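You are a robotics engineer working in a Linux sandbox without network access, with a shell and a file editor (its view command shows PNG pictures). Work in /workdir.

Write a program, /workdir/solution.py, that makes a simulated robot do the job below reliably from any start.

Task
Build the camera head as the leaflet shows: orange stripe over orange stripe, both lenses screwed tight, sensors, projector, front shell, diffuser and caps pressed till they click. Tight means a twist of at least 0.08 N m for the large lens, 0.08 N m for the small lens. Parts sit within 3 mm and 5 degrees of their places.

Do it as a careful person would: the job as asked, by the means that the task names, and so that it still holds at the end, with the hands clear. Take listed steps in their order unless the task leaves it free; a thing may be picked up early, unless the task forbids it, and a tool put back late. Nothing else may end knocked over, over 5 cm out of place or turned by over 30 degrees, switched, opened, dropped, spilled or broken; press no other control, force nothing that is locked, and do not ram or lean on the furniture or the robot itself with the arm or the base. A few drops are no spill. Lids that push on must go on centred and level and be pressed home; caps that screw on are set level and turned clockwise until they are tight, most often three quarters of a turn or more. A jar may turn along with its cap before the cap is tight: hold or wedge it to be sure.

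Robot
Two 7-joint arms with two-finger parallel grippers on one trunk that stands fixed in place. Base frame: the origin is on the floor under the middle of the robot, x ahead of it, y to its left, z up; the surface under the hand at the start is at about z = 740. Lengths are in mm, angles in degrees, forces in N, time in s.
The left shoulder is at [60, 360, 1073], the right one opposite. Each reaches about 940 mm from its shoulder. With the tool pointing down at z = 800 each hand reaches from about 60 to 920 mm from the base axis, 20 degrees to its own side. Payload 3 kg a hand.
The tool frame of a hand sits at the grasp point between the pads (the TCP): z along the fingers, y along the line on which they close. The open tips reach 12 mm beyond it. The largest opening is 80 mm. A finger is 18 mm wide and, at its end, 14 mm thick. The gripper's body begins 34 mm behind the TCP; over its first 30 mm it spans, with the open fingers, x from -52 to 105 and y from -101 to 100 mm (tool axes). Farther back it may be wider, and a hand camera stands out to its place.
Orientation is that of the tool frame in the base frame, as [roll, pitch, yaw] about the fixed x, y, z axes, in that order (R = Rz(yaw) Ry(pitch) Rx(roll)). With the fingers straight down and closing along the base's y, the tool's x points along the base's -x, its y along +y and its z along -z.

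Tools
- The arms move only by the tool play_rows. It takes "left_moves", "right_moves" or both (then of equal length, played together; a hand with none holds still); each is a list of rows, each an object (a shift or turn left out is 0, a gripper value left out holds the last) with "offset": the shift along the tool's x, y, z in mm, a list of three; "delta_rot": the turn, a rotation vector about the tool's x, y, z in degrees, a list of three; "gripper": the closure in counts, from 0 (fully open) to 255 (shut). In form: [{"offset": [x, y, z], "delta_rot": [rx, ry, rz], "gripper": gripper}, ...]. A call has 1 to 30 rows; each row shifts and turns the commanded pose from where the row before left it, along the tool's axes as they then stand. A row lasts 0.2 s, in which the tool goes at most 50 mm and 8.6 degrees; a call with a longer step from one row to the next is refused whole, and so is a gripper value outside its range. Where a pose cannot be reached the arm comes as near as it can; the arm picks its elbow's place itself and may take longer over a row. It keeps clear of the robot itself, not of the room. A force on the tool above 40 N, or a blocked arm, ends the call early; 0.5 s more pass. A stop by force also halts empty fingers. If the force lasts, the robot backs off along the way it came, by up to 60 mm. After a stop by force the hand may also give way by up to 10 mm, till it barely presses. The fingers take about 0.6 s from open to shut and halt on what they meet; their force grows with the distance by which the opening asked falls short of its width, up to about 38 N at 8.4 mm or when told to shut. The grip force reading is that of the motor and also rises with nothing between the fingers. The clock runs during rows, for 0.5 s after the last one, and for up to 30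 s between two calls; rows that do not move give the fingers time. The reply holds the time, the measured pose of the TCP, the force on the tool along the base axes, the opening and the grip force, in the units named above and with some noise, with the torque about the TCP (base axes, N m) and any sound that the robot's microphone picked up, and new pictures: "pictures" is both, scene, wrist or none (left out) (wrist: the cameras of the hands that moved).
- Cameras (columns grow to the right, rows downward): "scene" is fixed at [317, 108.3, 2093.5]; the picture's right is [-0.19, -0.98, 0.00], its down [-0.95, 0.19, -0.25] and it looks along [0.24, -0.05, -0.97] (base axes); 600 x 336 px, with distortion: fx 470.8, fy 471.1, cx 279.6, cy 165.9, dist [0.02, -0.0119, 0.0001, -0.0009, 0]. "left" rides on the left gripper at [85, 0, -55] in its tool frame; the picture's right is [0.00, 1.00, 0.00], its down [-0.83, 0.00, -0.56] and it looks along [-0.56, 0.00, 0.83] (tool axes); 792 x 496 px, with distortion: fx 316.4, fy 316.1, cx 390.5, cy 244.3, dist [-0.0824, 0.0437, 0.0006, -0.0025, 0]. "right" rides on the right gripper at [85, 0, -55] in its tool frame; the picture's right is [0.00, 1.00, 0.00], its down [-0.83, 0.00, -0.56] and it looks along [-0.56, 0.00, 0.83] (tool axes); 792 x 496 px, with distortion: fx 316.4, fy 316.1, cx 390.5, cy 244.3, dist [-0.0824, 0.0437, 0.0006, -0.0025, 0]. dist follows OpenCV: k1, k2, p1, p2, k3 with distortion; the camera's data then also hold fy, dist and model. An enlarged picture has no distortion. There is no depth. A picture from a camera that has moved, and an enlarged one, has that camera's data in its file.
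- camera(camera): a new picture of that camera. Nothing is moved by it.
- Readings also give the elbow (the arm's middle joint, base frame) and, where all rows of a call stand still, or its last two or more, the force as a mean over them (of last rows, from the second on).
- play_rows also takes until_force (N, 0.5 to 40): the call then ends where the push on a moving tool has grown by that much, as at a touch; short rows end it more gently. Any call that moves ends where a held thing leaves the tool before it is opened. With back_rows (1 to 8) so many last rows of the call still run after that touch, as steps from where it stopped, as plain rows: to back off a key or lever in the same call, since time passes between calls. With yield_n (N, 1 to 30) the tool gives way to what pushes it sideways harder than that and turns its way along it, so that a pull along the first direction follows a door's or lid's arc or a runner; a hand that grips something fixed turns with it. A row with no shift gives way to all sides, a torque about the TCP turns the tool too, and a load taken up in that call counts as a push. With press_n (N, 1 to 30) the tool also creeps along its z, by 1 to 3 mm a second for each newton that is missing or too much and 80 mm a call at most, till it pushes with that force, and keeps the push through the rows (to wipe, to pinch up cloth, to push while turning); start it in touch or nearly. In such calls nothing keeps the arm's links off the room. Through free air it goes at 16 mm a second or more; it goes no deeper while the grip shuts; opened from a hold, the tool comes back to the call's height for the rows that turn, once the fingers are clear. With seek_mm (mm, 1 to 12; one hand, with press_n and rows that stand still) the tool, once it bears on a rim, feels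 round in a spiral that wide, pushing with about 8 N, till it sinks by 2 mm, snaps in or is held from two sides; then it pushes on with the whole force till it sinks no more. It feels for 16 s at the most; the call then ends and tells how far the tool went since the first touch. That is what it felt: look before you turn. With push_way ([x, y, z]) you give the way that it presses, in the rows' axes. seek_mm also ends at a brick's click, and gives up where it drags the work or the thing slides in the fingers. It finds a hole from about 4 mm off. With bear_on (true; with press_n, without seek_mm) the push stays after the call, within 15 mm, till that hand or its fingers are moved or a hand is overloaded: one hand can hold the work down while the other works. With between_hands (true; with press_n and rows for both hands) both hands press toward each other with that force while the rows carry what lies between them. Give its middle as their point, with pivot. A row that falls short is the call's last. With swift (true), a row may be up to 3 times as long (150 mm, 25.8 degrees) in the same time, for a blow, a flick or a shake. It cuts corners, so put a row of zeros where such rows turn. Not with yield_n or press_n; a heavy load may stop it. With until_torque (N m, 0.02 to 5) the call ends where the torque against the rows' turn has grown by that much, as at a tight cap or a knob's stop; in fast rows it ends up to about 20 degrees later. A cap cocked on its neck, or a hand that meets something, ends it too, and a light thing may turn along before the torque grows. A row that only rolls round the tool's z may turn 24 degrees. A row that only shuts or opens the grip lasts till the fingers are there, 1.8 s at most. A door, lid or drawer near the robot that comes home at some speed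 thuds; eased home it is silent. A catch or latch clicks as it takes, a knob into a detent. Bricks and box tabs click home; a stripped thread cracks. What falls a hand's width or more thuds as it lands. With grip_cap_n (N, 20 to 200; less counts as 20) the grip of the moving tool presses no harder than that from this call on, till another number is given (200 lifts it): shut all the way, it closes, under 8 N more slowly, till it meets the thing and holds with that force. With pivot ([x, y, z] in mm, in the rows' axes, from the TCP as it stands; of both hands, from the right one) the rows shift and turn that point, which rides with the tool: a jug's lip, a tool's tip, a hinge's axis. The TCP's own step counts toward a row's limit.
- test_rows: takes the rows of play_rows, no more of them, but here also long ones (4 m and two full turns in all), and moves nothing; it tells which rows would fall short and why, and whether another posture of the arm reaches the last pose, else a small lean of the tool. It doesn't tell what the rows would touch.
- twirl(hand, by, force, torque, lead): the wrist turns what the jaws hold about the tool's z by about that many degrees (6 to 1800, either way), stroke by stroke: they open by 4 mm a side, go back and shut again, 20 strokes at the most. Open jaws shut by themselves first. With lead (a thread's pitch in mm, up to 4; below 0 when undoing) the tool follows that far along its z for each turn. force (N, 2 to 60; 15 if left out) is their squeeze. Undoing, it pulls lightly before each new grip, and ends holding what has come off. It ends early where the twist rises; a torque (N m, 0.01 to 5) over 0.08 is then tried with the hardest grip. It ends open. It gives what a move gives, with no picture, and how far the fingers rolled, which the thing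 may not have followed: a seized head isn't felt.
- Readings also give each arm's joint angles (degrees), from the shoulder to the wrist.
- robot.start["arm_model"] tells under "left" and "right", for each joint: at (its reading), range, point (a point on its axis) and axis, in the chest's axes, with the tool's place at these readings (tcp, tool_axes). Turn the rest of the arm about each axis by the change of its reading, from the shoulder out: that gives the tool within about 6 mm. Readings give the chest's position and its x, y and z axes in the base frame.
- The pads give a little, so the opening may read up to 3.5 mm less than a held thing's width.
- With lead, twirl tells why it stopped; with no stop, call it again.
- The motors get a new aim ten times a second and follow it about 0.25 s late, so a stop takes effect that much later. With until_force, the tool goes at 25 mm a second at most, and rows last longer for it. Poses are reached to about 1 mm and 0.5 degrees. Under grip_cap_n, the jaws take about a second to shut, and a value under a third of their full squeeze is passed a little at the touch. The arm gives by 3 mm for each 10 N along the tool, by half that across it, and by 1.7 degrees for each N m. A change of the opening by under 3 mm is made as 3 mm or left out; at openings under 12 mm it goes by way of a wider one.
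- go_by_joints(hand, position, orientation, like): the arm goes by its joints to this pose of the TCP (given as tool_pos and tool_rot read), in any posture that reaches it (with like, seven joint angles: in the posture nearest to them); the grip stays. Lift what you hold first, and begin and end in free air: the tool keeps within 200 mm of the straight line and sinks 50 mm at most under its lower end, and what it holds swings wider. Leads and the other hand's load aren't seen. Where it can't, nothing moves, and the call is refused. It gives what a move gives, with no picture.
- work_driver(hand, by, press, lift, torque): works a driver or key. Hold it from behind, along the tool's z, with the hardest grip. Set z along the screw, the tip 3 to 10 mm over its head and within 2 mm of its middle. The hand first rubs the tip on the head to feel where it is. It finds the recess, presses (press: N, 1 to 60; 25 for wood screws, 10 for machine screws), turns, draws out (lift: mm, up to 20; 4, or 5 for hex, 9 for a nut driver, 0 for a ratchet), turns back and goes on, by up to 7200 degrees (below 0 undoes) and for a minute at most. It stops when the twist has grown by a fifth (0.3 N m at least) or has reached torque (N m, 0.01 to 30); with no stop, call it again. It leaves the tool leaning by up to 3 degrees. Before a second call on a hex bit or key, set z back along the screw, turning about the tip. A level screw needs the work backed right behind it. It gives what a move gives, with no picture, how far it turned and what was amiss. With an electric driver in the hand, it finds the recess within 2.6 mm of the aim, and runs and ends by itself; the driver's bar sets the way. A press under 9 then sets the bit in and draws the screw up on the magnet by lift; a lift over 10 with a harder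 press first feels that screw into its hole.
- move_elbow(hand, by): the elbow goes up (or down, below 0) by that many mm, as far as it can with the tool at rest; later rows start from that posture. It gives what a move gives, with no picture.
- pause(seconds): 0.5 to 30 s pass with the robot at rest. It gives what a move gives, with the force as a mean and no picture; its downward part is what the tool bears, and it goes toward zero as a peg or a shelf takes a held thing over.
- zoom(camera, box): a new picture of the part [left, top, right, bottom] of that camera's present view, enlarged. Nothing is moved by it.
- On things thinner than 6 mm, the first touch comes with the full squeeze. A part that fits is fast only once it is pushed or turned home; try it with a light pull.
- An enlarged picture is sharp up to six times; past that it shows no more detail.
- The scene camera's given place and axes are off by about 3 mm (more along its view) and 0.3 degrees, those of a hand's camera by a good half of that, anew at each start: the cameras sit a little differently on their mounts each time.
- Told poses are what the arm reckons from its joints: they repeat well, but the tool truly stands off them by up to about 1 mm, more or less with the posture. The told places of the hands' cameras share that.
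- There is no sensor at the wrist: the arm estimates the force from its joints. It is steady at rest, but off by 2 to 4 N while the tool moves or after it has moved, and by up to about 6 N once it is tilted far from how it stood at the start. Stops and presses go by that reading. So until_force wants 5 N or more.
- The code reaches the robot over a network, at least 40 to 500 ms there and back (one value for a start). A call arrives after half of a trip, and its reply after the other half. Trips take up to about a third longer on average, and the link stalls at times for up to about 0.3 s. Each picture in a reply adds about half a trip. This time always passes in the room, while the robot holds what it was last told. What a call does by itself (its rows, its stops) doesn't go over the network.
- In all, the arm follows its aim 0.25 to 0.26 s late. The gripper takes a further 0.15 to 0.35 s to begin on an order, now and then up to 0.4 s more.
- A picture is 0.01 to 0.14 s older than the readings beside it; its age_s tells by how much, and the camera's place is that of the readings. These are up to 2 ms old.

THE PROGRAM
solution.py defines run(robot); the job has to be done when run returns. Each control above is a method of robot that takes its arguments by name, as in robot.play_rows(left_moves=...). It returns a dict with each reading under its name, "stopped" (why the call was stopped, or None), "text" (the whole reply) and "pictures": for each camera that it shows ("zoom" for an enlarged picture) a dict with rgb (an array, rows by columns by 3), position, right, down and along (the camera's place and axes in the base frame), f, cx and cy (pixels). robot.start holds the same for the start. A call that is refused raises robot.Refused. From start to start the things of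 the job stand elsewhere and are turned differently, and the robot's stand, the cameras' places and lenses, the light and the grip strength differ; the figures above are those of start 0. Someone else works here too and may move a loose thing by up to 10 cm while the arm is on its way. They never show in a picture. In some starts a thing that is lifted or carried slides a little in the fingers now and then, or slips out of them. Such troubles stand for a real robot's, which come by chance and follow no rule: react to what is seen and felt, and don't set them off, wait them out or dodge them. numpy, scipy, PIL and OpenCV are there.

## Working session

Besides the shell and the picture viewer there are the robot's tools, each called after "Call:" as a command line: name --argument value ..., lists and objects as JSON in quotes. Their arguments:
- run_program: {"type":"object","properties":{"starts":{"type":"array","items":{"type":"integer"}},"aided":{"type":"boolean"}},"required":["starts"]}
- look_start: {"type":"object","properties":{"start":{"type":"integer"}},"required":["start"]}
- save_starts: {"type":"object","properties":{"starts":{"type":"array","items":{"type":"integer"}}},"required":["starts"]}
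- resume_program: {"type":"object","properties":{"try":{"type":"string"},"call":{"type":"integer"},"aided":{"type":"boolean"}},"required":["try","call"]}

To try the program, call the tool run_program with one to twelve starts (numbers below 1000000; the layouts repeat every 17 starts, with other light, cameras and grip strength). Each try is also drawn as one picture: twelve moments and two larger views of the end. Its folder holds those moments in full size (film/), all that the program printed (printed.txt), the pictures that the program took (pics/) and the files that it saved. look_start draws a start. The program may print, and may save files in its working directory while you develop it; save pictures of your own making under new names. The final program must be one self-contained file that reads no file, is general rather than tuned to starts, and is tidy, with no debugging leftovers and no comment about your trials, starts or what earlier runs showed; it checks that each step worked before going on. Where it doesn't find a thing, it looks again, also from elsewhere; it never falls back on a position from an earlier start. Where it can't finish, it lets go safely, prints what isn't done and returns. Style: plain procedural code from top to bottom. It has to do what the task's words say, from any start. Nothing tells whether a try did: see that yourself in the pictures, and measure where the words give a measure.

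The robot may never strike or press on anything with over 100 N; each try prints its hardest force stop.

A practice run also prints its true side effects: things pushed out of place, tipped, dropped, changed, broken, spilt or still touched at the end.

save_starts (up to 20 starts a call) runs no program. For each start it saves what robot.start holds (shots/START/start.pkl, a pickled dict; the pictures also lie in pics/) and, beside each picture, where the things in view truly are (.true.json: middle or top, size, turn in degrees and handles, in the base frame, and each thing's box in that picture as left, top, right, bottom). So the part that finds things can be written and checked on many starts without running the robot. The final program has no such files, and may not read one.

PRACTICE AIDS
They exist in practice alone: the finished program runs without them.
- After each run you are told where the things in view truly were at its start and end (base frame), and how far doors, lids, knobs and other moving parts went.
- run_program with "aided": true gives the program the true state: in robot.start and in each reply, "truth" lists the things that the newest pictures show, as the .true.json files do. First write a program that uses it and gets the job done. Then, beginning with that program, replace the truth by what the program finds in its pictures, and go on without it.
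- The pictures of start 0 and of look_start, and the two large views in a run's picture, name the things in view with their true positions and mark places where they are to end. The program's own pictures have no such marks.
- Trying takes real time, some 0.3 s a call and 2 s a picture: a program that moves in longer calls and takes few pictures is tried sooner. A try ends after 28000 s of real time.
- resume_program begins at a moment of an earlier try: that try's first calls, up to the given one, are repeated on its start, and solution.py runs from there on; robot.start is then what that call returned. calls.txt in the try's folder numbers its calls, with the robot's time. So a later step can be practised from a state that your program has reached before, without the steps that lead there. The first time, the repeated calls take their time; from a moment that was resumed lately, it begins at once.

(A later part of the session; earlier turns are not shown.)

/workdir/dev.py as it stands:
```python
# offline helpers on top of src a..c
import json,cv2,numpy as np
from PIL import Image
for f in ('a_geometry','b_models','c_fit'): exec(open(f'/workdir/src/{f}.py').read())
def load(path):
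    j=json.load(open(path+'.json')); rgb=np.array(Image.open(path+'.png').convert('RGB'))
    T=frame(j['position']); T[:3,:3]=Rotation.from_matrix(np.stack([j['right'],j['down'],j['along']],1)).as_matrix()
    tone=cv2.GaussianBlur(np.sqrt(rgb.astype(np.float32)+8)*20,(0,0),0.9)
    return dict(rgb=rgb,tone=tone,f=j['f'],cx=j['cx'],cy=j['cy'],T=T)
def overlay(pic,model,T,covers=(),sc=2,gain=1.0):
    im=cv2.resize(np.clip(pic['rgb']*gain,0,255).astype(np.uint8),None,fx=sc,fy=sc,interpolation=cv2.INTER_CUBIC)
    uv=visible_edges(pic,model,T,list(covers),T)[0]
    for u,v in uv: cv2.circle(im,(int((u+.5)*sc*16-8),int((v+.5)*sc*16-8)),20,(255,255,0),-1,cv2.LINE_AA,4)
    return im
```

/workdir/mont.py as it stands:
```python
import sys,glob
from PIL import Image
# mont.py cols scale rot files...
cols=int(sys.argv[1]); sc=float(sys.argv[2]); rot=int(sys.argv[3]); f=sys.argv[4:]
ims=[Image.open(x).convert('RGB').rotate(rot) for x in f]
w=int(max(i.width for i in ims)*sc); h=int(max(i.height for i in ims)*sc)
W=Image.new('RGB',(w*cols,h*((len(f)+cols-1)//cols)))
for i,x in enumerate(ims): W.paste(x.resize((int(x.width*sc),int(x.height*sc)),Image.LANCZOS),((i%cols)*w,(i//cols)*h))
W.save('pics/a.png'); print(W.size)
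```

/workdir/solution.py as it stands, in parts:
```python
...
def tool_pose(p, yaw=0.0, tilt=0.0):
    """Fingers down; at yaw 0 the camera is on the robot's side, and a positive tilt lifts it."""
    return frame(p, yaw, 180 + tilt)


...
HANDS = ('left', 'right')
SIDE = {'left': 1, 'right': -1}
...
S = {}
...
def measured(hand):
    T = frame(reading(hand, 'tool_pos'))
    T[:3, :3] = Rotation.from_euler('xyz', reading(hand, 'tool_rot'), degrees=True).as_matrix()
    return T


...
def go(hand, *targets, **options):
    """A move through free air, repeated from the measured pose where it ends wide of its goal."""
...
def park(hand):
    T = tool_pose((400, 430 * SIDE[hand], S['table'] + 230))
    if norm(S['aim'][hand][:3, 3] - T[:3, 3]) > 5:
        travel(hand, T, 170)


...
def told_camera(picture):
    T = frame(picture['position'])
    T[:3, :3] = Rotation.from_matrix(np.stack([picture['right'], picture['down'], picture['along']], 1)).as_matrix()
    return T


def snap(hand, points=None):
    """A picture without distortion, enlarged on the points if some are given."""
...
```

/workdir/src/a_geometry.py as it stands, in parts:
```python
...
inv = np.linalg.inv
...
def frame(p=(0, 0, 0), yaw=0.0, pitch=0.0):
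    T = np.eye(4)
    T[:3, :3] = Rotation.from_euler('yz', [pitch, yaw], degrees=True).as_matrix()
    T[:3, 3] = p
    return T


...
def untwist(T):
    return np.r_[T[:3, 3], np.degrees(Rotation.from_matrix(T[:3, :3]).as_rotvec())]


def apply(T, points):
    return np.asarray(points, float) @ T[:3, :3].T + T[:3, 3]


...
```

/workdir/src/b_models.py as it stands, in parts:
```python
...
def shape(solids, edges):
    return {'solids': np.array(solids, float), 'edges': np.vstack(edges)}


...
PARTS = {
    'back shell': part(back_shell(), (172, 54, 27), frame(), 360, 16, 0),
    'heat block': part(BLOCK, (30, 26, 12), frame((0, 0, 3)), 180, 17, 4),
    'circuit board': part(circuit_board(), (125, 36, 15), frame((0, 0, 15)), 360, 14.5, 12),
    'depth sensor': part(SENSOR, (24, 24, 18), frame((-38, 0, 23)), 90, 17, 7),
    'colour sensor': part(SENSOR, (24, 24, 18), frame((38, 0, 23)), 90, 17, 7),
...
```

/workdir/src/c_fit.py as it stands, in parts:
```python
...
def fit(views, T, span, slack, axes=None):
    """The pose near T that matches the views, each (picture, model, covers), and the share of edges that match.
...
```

```bash
cd /workdir; cat > m1.py <<'EOF'
from dev import *
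R='runs/010_start8/pics/'
M=PARTS['front shell']['model']
MOUNT = frame((85, 0, -55), 0, -np.degrees(np.arctan2(85, 125))) @ frame(yaw=90)
ims=[]
for n in (189,191):
    p=load(R+f'{n}_zoom'); tool=p['T']@inv(MOUNT)
    p['T']=tool@frame((0.48,-0.83,0.96))@MOUNT
    best=None
    for yaw in (0,180):
        T0=tool@inv(frame((0,0,27),yaw,180))
        T,m=fit([(p,M,[])],T0,(2,2,2,0,0,0),(2,2,2,1,1,1))
        if best is None or m>best[1]: best=T,m,yaw
    T,m,yaw=best
    print(n,m,yaw,untwist(inv(tool@inv(frame((0,0,27),yaw,180)))@T).round(2), 'eye',apply(inv(T),p['T'][:3,3]).round(1))
    np.save(f'pics/T{n}.npy',inv(T)@p['T'])
    ims.append(overlay(p,M,T,gain=1.5))
Image.fromarray(np.vstack([i[::-1,::-1] for i in ims])).save('pics/a.png')
EOF
python3 m1.py
```

```text
189 0.9145842527172395 0 [-0.55 -0.01 -0.61  0.14  0.79 -0.1 ] eye [-86.   -0.8  80.5]
191 0.9041512501814092 0 [-0.27 -0.03  0.03  0.03  0.02 -0.06] eye [-85.2  -0.9  81. ]
```

View /workdir/pics/a.png

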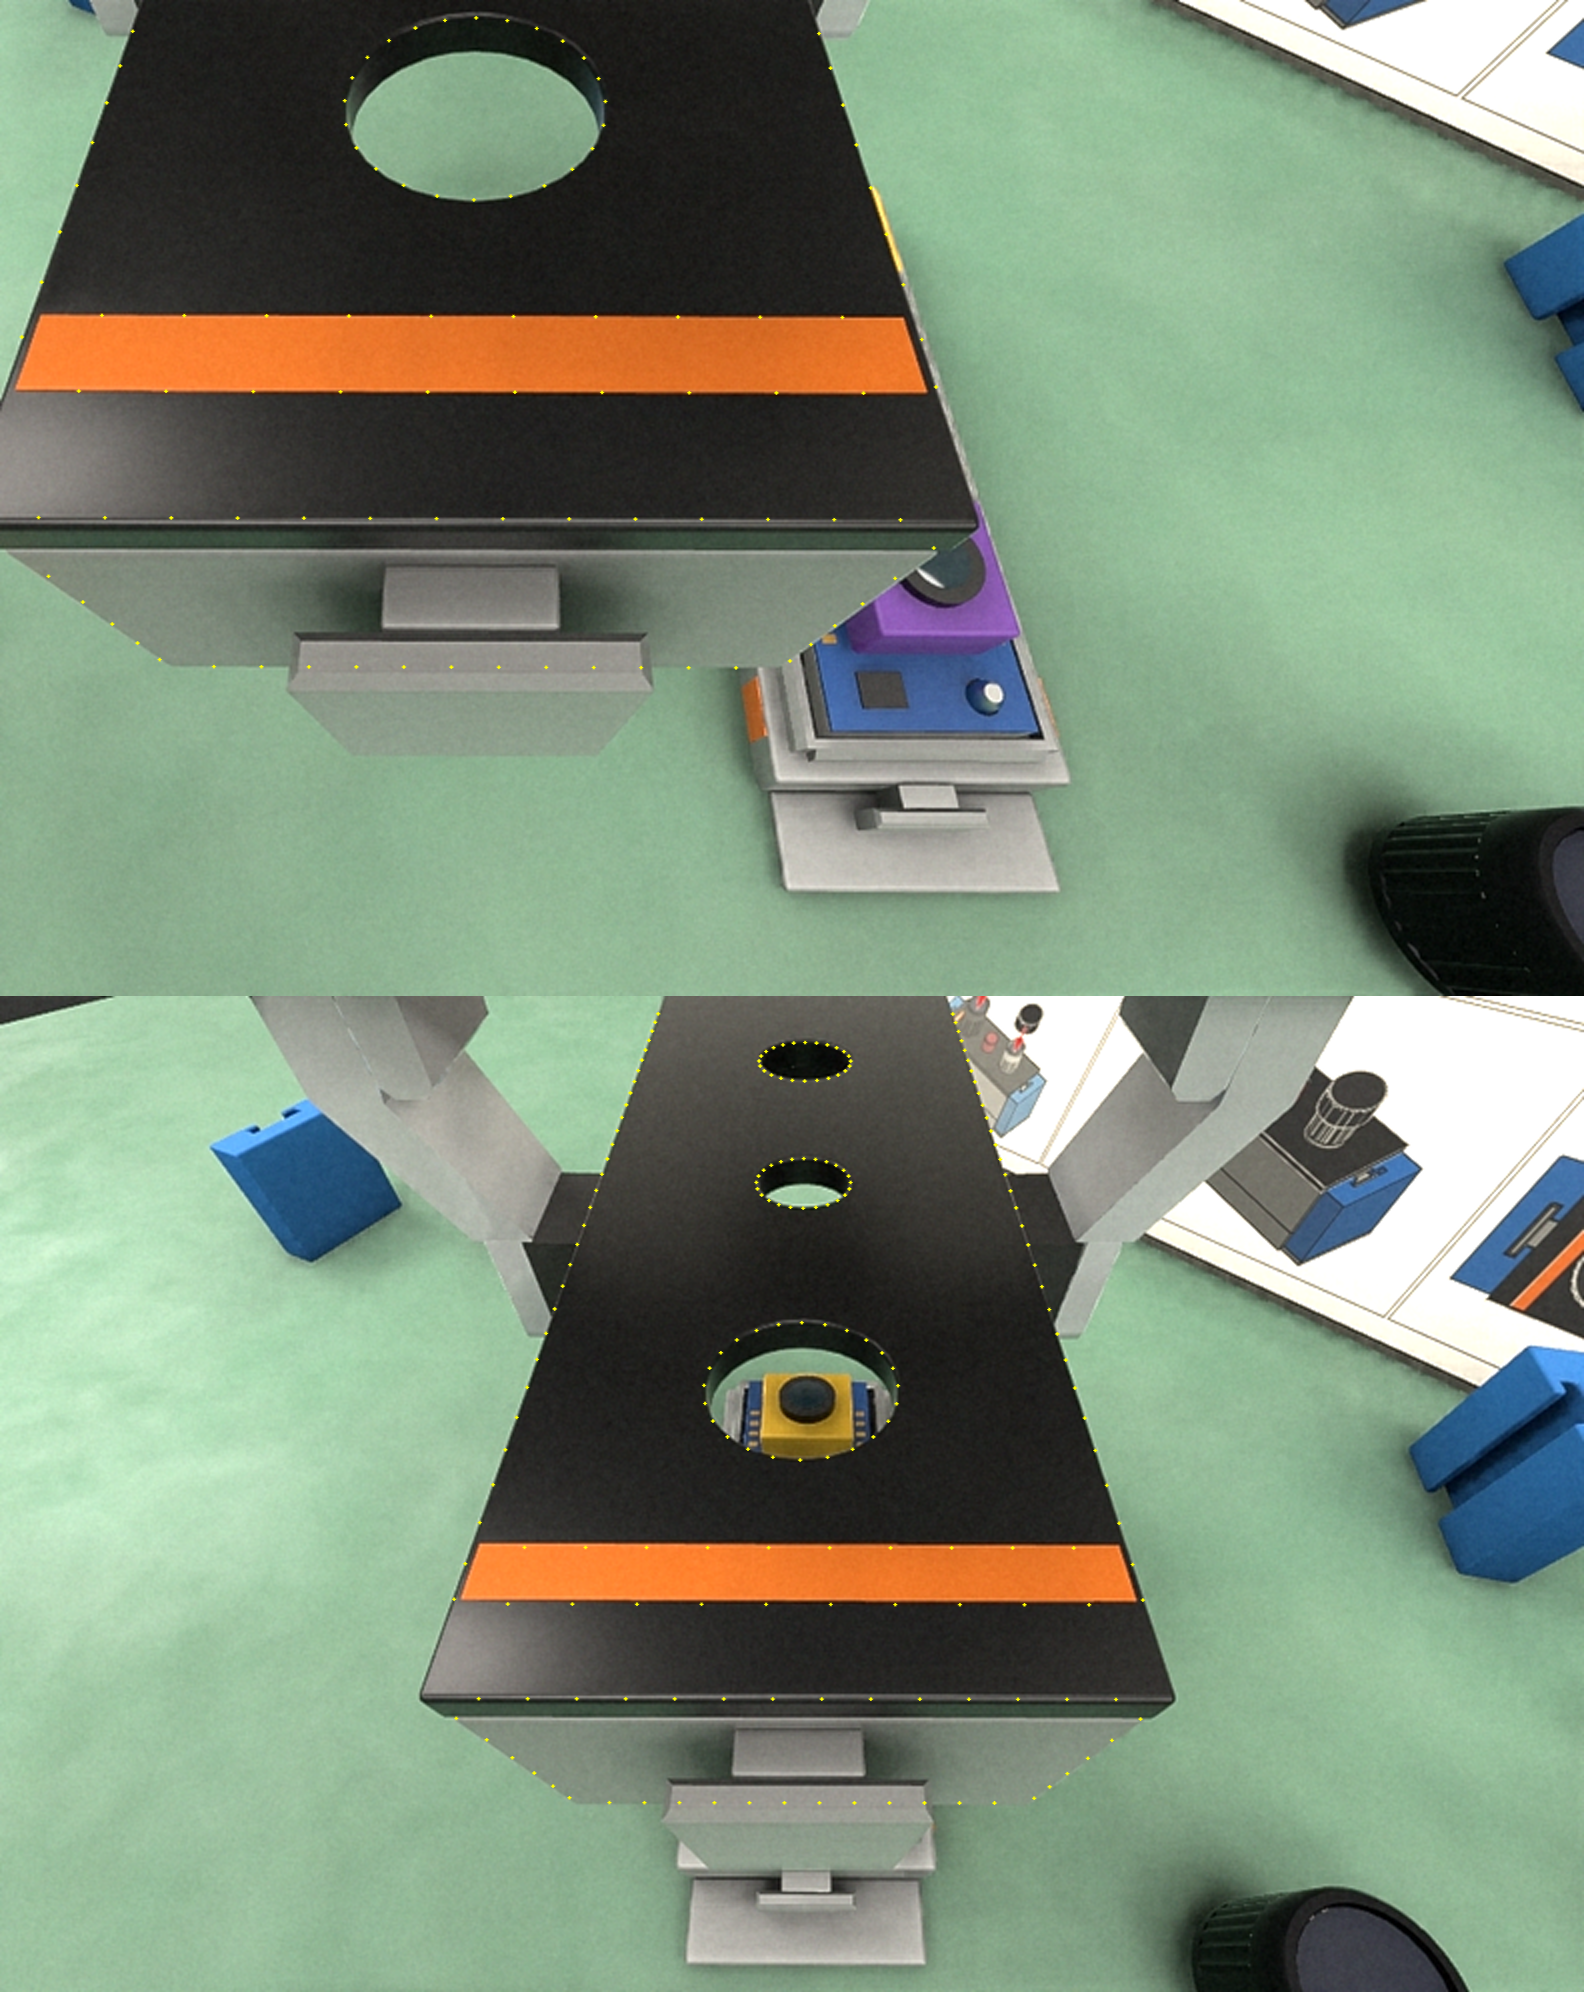

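```bash
cd /workdir; cat > m2.py <<'EOF'
from dev import *
R='runs/010_start8/pics/'
p=load(R+'189_zoom'); p['T']=np.load('pics/T189.npy'); H,W=p['rgb'].shape[:2]
def ray(x,y):
    uv=np.array([W-1-(x+.5)/2+.5,H-1-(y+.5)/2+.5]); d=np.r_[(uv-(p['cx'],p['cy']))/p['f'],1]; return p['T'][:3,:3]@d
e=p['T'][:3,3]
def at(x,y,ax,v): d=ray(x,y); return (e+d*(v-e[ax])/d[ax]).round(2)
print('stem root',at(386,567,0,-69.5),at(558,567,0,-69.5))
print('wall bottom',at(170,666,2,0),at(780,666,2,0))
print('head bottom',at(350,755,2,0),at(600,755,2,0))
for z in (28,29,30,31,32):
  print(z,'stem front',at(383,628,2,z),at(559,628,2,z),'back sh',at(294,633,2,z),at(648,633,2,z),'front sh',at(288,690,2,z),at(653,690,2,z))
  print('   top',at(302,642,2,z),at(639,642,2,z),at(300,667,2,z),at(641,667,2,z))
EOF
python3 m2.py
```

```text
stem root [-69.5    5.14  27.8 ] [-69.5   -5.26  27.89]
wall bottom [-69.39  26.41   0.  ] [-69.27 -26.52   0.  ]
head bottom [-76.22  10.18   0.  ] [-76.18 -10.38   0.  ]
28 stem front [-73.09   5.06  28.  ] [-73.07  -5.14  28.  ] back sh [-73.38  10.17  28.  ] [-73.33 -10.27  28.  ] front sh [-76.43  10.12  28.  ] [-76.38 -10.23  28.  ]
   top [-73.88   9.65  28.  ] [-73.83  -9.7   28.  ] [-75.22   9.6   28.  ] [-75.18  -9.68  28.  ]
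29 stem front [-73.34   4.95  29.  ] [-73.32  -5.06  29.  ] back sh [-73.62   9.97  29.  ] [-73.58 -10.09  29.  ] front sh [-76.61   9.91  29.  ] [-76.56 -10.05  29.  ]
   top [-74.11   9.45  29.  ] [-74.06  -9.53  29.  ] [-75.43   9.4   29.  ] [-75.39  -9.51  29.  ]
30 stem front [-73.59   4.83  30.  ] [-73.56  -4.98  30.  ] back sh [-73.87   9.76  30.  ] [-73.82  -9.91  30.  ] front sh [-76.79   9.7   30.  ] [-76.75  -9.87  30.  ]
   top [-74.34   9.26  30.  ] [-74.3   -9.36  30.  ] [-75.64   9.2   30.  ] [-75.59  -9.34  30.  ]
31 stem front [-73.83   4.72  31.  ] [-73.81  -4.89  31.  ] back sh [-74.11   9.55  31.  ] [-74.06  -9.73  31.  ] front sh [-76.98   9.5   31.  ] [-76.93  -9.69  31.  ]
   top [-74.57   9.06  31.  ] [-74.53  -9.19  31.  ] [-75.84   9.01  31.  ] [-75.8   -9.17  31.  ]
32 stem front [-74.08   4.61  32.  ] [-74.06  -4.81  32.  ] back sh [-74.35   9.34  32.  ] [-74.3   -9.55  32.  ] front sh [-77.16   9.29  32.  ] [-77.12  -9.51  32.  ]
   top [-74.8    8.86  32.  ] [-74.76  -9.02  32.  ] [-76.05   8.81  32.  ] [-76.01  -9.    32.  ]
```

```bash
cd /workdir; cat > x_survey.py <<'EOF'
import pickle
def run(robot):
    S.update(robot=robot, reply=robot.start, at={}, held=None, table=740.0)
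    S['aim'] = {hand: measured(hand) for hand in HANDS}
    S['mount'] = {hand: MOUNT for hand in HANDS}
    S['told mount'] = {hand: inv(measured(hand)) @ told_camera(robot.start['pictures'][hand]) for hand in HANDS}
    out = []
    for hand in HANDS:
        s = SIDE[hand]
        for x, y in ((690, 200), (550, 330), (400, 200)):
            T = tool_pose((x + 72, y * s, 1000), 0, 12)
            ok = go(hand, T, gap=0)
            p = snap(hand)
            p.pop('tone')
            out.append(dict(p, hand=hand, ok=ok))
        park(hand)
    pickle.dump({'pics': out, 'truth': robot.start['truth']}, open('survey.pkl', 'wb'))
EOF
cat src/[a-d]_*.py x_survey.py > solution.py
```

```text
(no output)
```

Call:
run_program --starts '[0,1,2,3]' --aided true

```text
start 0: the program ran to its end; ended at 17 s after 14 calls; force stops 0; side effects: none; picture: runs/011_start0/film.png
truly, at the start (base frame, mm): camera back shell middle [718.0, 29.0, 753.0], turned -7.0 degrees; copper heat block middle [474.0, -2.0, 746.0], turned 94.0 degrees; circuit board middle [750.0, 194.0, 747.0], turned 8.0 degrees; end bumper middle [541.0, -41.0, 762.0], turned 106.0 degrees; end bumper middle [564.0, 168.0, 762.0], turned -131.0 degrees; depth sensor middle [720.0, 133.0, 749.0], turned -90.0 degrees; dot projector middle [791.0, 265.0, 749.0], turned 62.0 degrees; colour sensor middle [661.0, 256.0, 749.0], turned 67.0 degrees; camera front shell middle [584.0, -250.0, 758.0], turned -91.0 degrees; large lens middle [632.0, -64.0, 758.0], turned -105.0 degrees; large lens cap middle [795.0, -126.0, 746.0], turned -75.0 degrees; small lens middle [734.0, -182.0, 752.0], turned 104.0 degrees; small lens cap middle [791.0, -242.0, 746.0], turned 155.0 degrees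; projector diffuser middle [731.0, -232.0, 747.0], turned -118.0 degrees
truly, at the end (base frame, mm): camera back shell middle [718.0, 29.0, 753.0], turned -7.0 degrees; copper heat block middle [474.0, -2.0, 746.0], turned 94.0 degrees; circuit board middle [750.0, 194.0, 747.0], turned 8.0 degrees; end bumper middle [541.0, -41.0, 762.0], turned 106.0 degrees; end bumper middle [564.0, 168.0, 762.0], turned -131.0 degrees; depth sensor middle [720.0, 133.0, 749.0], turned -90.0 degrees; dot projector middle [791.0, 265.0, 749.0], turned 62.0 degrees; colour sensor middle [661.0, 256.0, 749.0], turned 67.0 degrees; camera front shell middle [584.0, -250.0, 758.0], turned -91.0 degrees; large lens middle [632.0, -64.0, 758.0], turned -105.0 degrees; large lens cap middle [795.0, -126.0, 746.0], turned -75.0 degrees; small lens middle [734.0, -182.0, 752.0], turned 104.0 degrees; small lens cap middle [791.0, -242.0, 746.0], turned 155.0 degrees; projector diffuser middle [731.0, -232.0, 747.0], turned -118.0 degrees

start 1: the program ran to its end; ended at 17 s after 14 calls; force stops 0; side effects: none; picture: runs/011_start1/film.png
truly, at the start (base frame, mm): camera back shell middle [610.0, 49.0, 753.0], turned 5.0 degrees; copper heat block middle [649.0, 180.0, 746.0], turned 25.0 degrees; circuit board middle [426.0, 288.0, 747.0], turned -111.0 degrees; end bumper middle [732.0, 208.0, 762.0], turned 143.0 degrees; end bumper middle [832.0, 350.0, 762.0], turned 54.0 degrees; depth sensor middle [753.0, 56.0, 749.0], turned 150.0 degrees; dot projector middle [671.0, 241.0, 749.0], turned 38.0 degrees; colour sensor middle [627.0, 338.0, 749.0], turned 142.0 degrees; camera front shell middle [523.0, -162.0, 758.0], turned -82.0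 degrees; large lens middle [730.0, -1.0, 758.0], turned -91.0 degrees; large lens cap middle [653.0, -36.0, 746.0], turned -98.0 degrees; small lens middle [683.0, -188.0, 755.0], turned -65.0 degrees; small lens cap middle [750.0, -160.0, 746.0], turned -99.0 degrees; projector diffuser middle [736.0, -227.0, 747.0], turned -81.0 degrees
truly, at the end (base frame, mm): camera back shell middle [610.0, 49.0, 753.0], turned 5.0 degrees; copper heat block middle [649.0, 180.0, 746.0], turned 25.0 degrees; circuit board middle [426.0, 288.0, 747.0], turned -111.0 degrees; end bumper middle [732.0, 208.0, 762.0], turned 143.0 degrees; end bumper middle [832.0, 350.0, 762.0], turned 54.0 degrees; depth sensor middle [753.0, 56.0, 749.0], turned 150.0 degrees; dot projector middle [671.0, 241.0, 749.0], turned 38.0 degrees; colour sensor middle [627.0, 338.0, 749.0], turned 142.0 degrees; camera front shell middle [523.0, -162.0, 758.0], turned -82.0 degrees; large lens middle [730.0, -1.0, 758.0], turned -91.0 degrees; large lens cap middle [653.0, -36.0, 746.0], turned -98.0 degrees; small lens middle [683.0, -188.0, 755.0], turned -65.0 degrees; small lens cap middle [750.0, -160.0, 746.0], turned -99.0 degrees; projector diffuser middle [736.0, -227.0, 747.0], turned -81.0 degrees

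start 2: the program ran to its end; ended at 15 s after 14 calls; force stops 0; side effects: none; picture: runs/011_start2/film.png
truly, at the start (base frame, mm): camera back shell middle [696.0, -39.0, 753.0], turned 88.0 degrees; copper heat block middle [874.0, 241.0, 746.0], turned -64.0 degrees; circuit board middle [610.0, 172.0, 747.0], turned 3.0 degrees; end bumper middle [766.0, -13.0, 762.0], turned -37.0 degrees; end bumper middle [564.0, -51.0, 762.0], turned 93.0 degrees; depth sensor middle [743.0, 183.0, 749.0], turned -125.0 degrees; dot projector middle [727.0, 93.0, 749.0], turned -117.0 degrees; colour sensor middle [766.0, 237.0, 749.0], turned 111.0 degrees; camera front shell middle [496.0, -268.0, 758.0], turned -82.0 degrees; large lens middle [610.0, -200.0, 758.0], turned -62.0 degrees; large lens cap middle [740.0, -203.0, 746.0], turned -112.0 degrees; small lens middle [679.0, -288.0, 755.0], turned -51.0 degrees; small lens cap middle [797.0, -271.0, 746.0], turned -110.0 degrees; projector diffuser middle [818.0, -202.0, 747.0], turned -120.0 degrees
truly, at the end (base frame, mm): camera back shell middle [696.0, -39.0, 753.0], turned 88.0 degrees; copper heat block middle [874.0, 241.0, 746.0], turned -64.0 degrees; circuit board middle [610.0, 172.0, 747.0], turned 3.0 degrees; end bumper middle [766.0, -13.0, 762.0], turned -37.0 degrees; end bumper middle [564.0, -51.0, 762.0], turned 93.0 degrees; depth sensor middle [743.0, 183.0, 749.0], turned -125.0 degrees; dot projector middle [727.0, 93.0, 749.0], turned -117.0 degrees; colour sensor middle [766.0, 237.0, 749.0], turned 111.0 degrees; camera front shell middle [496.0, -268.0, 758.0], turned -82.0 degrees; large lens middle [610.0, -200.0, 758.0], turned -62.0 degrees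; large lens cap middle [740.0, -203.0, 746.0], turned -112.0 degrees; small lens middle [679.0, -288.0, 755.0], turned -51.0 degrees; small lens cap middle [797.0, -271.0, 746.0], turned -110.0 degrees; projector diffuser middle [818.0, -202.0, 747.0], turned -120.0 degrees

start 3: the program ran to its end; ended at 16 s after 14 calls; force stops 0; side effects: none; picture: runs/011_start3/film.png
truly, at the start (base frame, mm): camera back shell middle [541.0, -86.0, 753.0], turned -12.0 degrees; copper heat block middle [734.0, -70.0, 746.0], turned 154.0 degrees; circuit board middle [561.0, 58.0, 747.0], turned 130.0 degrees; end bumper middle [505.0, -221.0, 762.0], turned 72.0 degrees; end bumper middle [528.0, 181.0, 762.0], turned 59.0 degrees; depth sensor middle [685.0, -8.0, 749.0], turned -178.0 degrees; dot projector middle [698.0, 161.0, 749.0], turned -119.0 degrees; colour sensor middle [754.0, 239.0, 749.0], turned -20.0 degrees; camera front shell middle [505.0, -356.0, 758.0], turned -63.0 degrees; large lens middle [582.0, -211.0, 758.0], turned -102.0 degrees; large lens cap middle [744.0, -220.0, 746.0], turned -57.0 degrees; small lens middle [683.0, -297.0, 755.0], turned -107.0 degrees; small lens cap middle [812.0, -336.0, 746.0], turned 171.0 degrees; projector diffuser middle [743.0, -277.0, 747.0], turned 78.0 degrees
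truly, at the end (base frame, mm): camera back shell middle [541.0, -86.0, 753.0], turned -12.0 degrees; copper heat block middle [734.0, -70.0, 746.0], turned 154.0 degrees; circuit board middle [561.0, 58.0, 747.0], turned 130.0 degrees; end bumper middle [505.0, -221.0, 762.0], turned 72.0 degrees; end bumper middle [528.0, 181.0, 762.0], turned 59.0 degrees; depth sensor middle [685.0, -8.0, 749.0], turned -178.0 degrees; dot projector middle [698.0, 161.0, 749.0], turned -119.0 degrees; colour sensor middle [754.0, 239.0, 749.0], turned -20.0 degrees; camera front shell middle [505.0, -356.0, 758.0], turned -63.0 degrees; large lens middle [582.0, -211.0, 758.0], turned -102.0 degrees; large lens cap middle [744.0, -220.0, 746.0], turned -57.0 degrees; small lens middle [683.0, -297.0, 755.0], turned -107.0 degrees; small lens cap middle [812.0, -336.0, 746.0], turned 171.0 degrees; projector diffuser middle [743.0, -277.0, 747.0], turned 78.0 degrees
```

```bash
ls /workdir/runs
```

```text
002_start0
003_start0
004_start0
005_start0
007_start17
008_start0
009_start2
010_start8
011_start0
011_start1
011_start2
011_start3
```

```bash
cd /workdir; stat -c '%y %n' runs/011_start*/survey.pkl; python3 mont.py 3 0.66 180 runs/011_start2/pics/*_zoom.png
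```

```text
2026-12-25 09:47:26.218142823 +0000 runs/011_start0/survey.pkl
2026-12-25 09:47:25.623755168 +0000 runs/011_start1/survey.pkl
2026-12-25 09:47:23.883755094 +0000 runs/011_start2/survey.pkl
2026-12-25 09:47:27.391929473 +0000 runs/011_start3/survey.pkl
(1566, 656)
```

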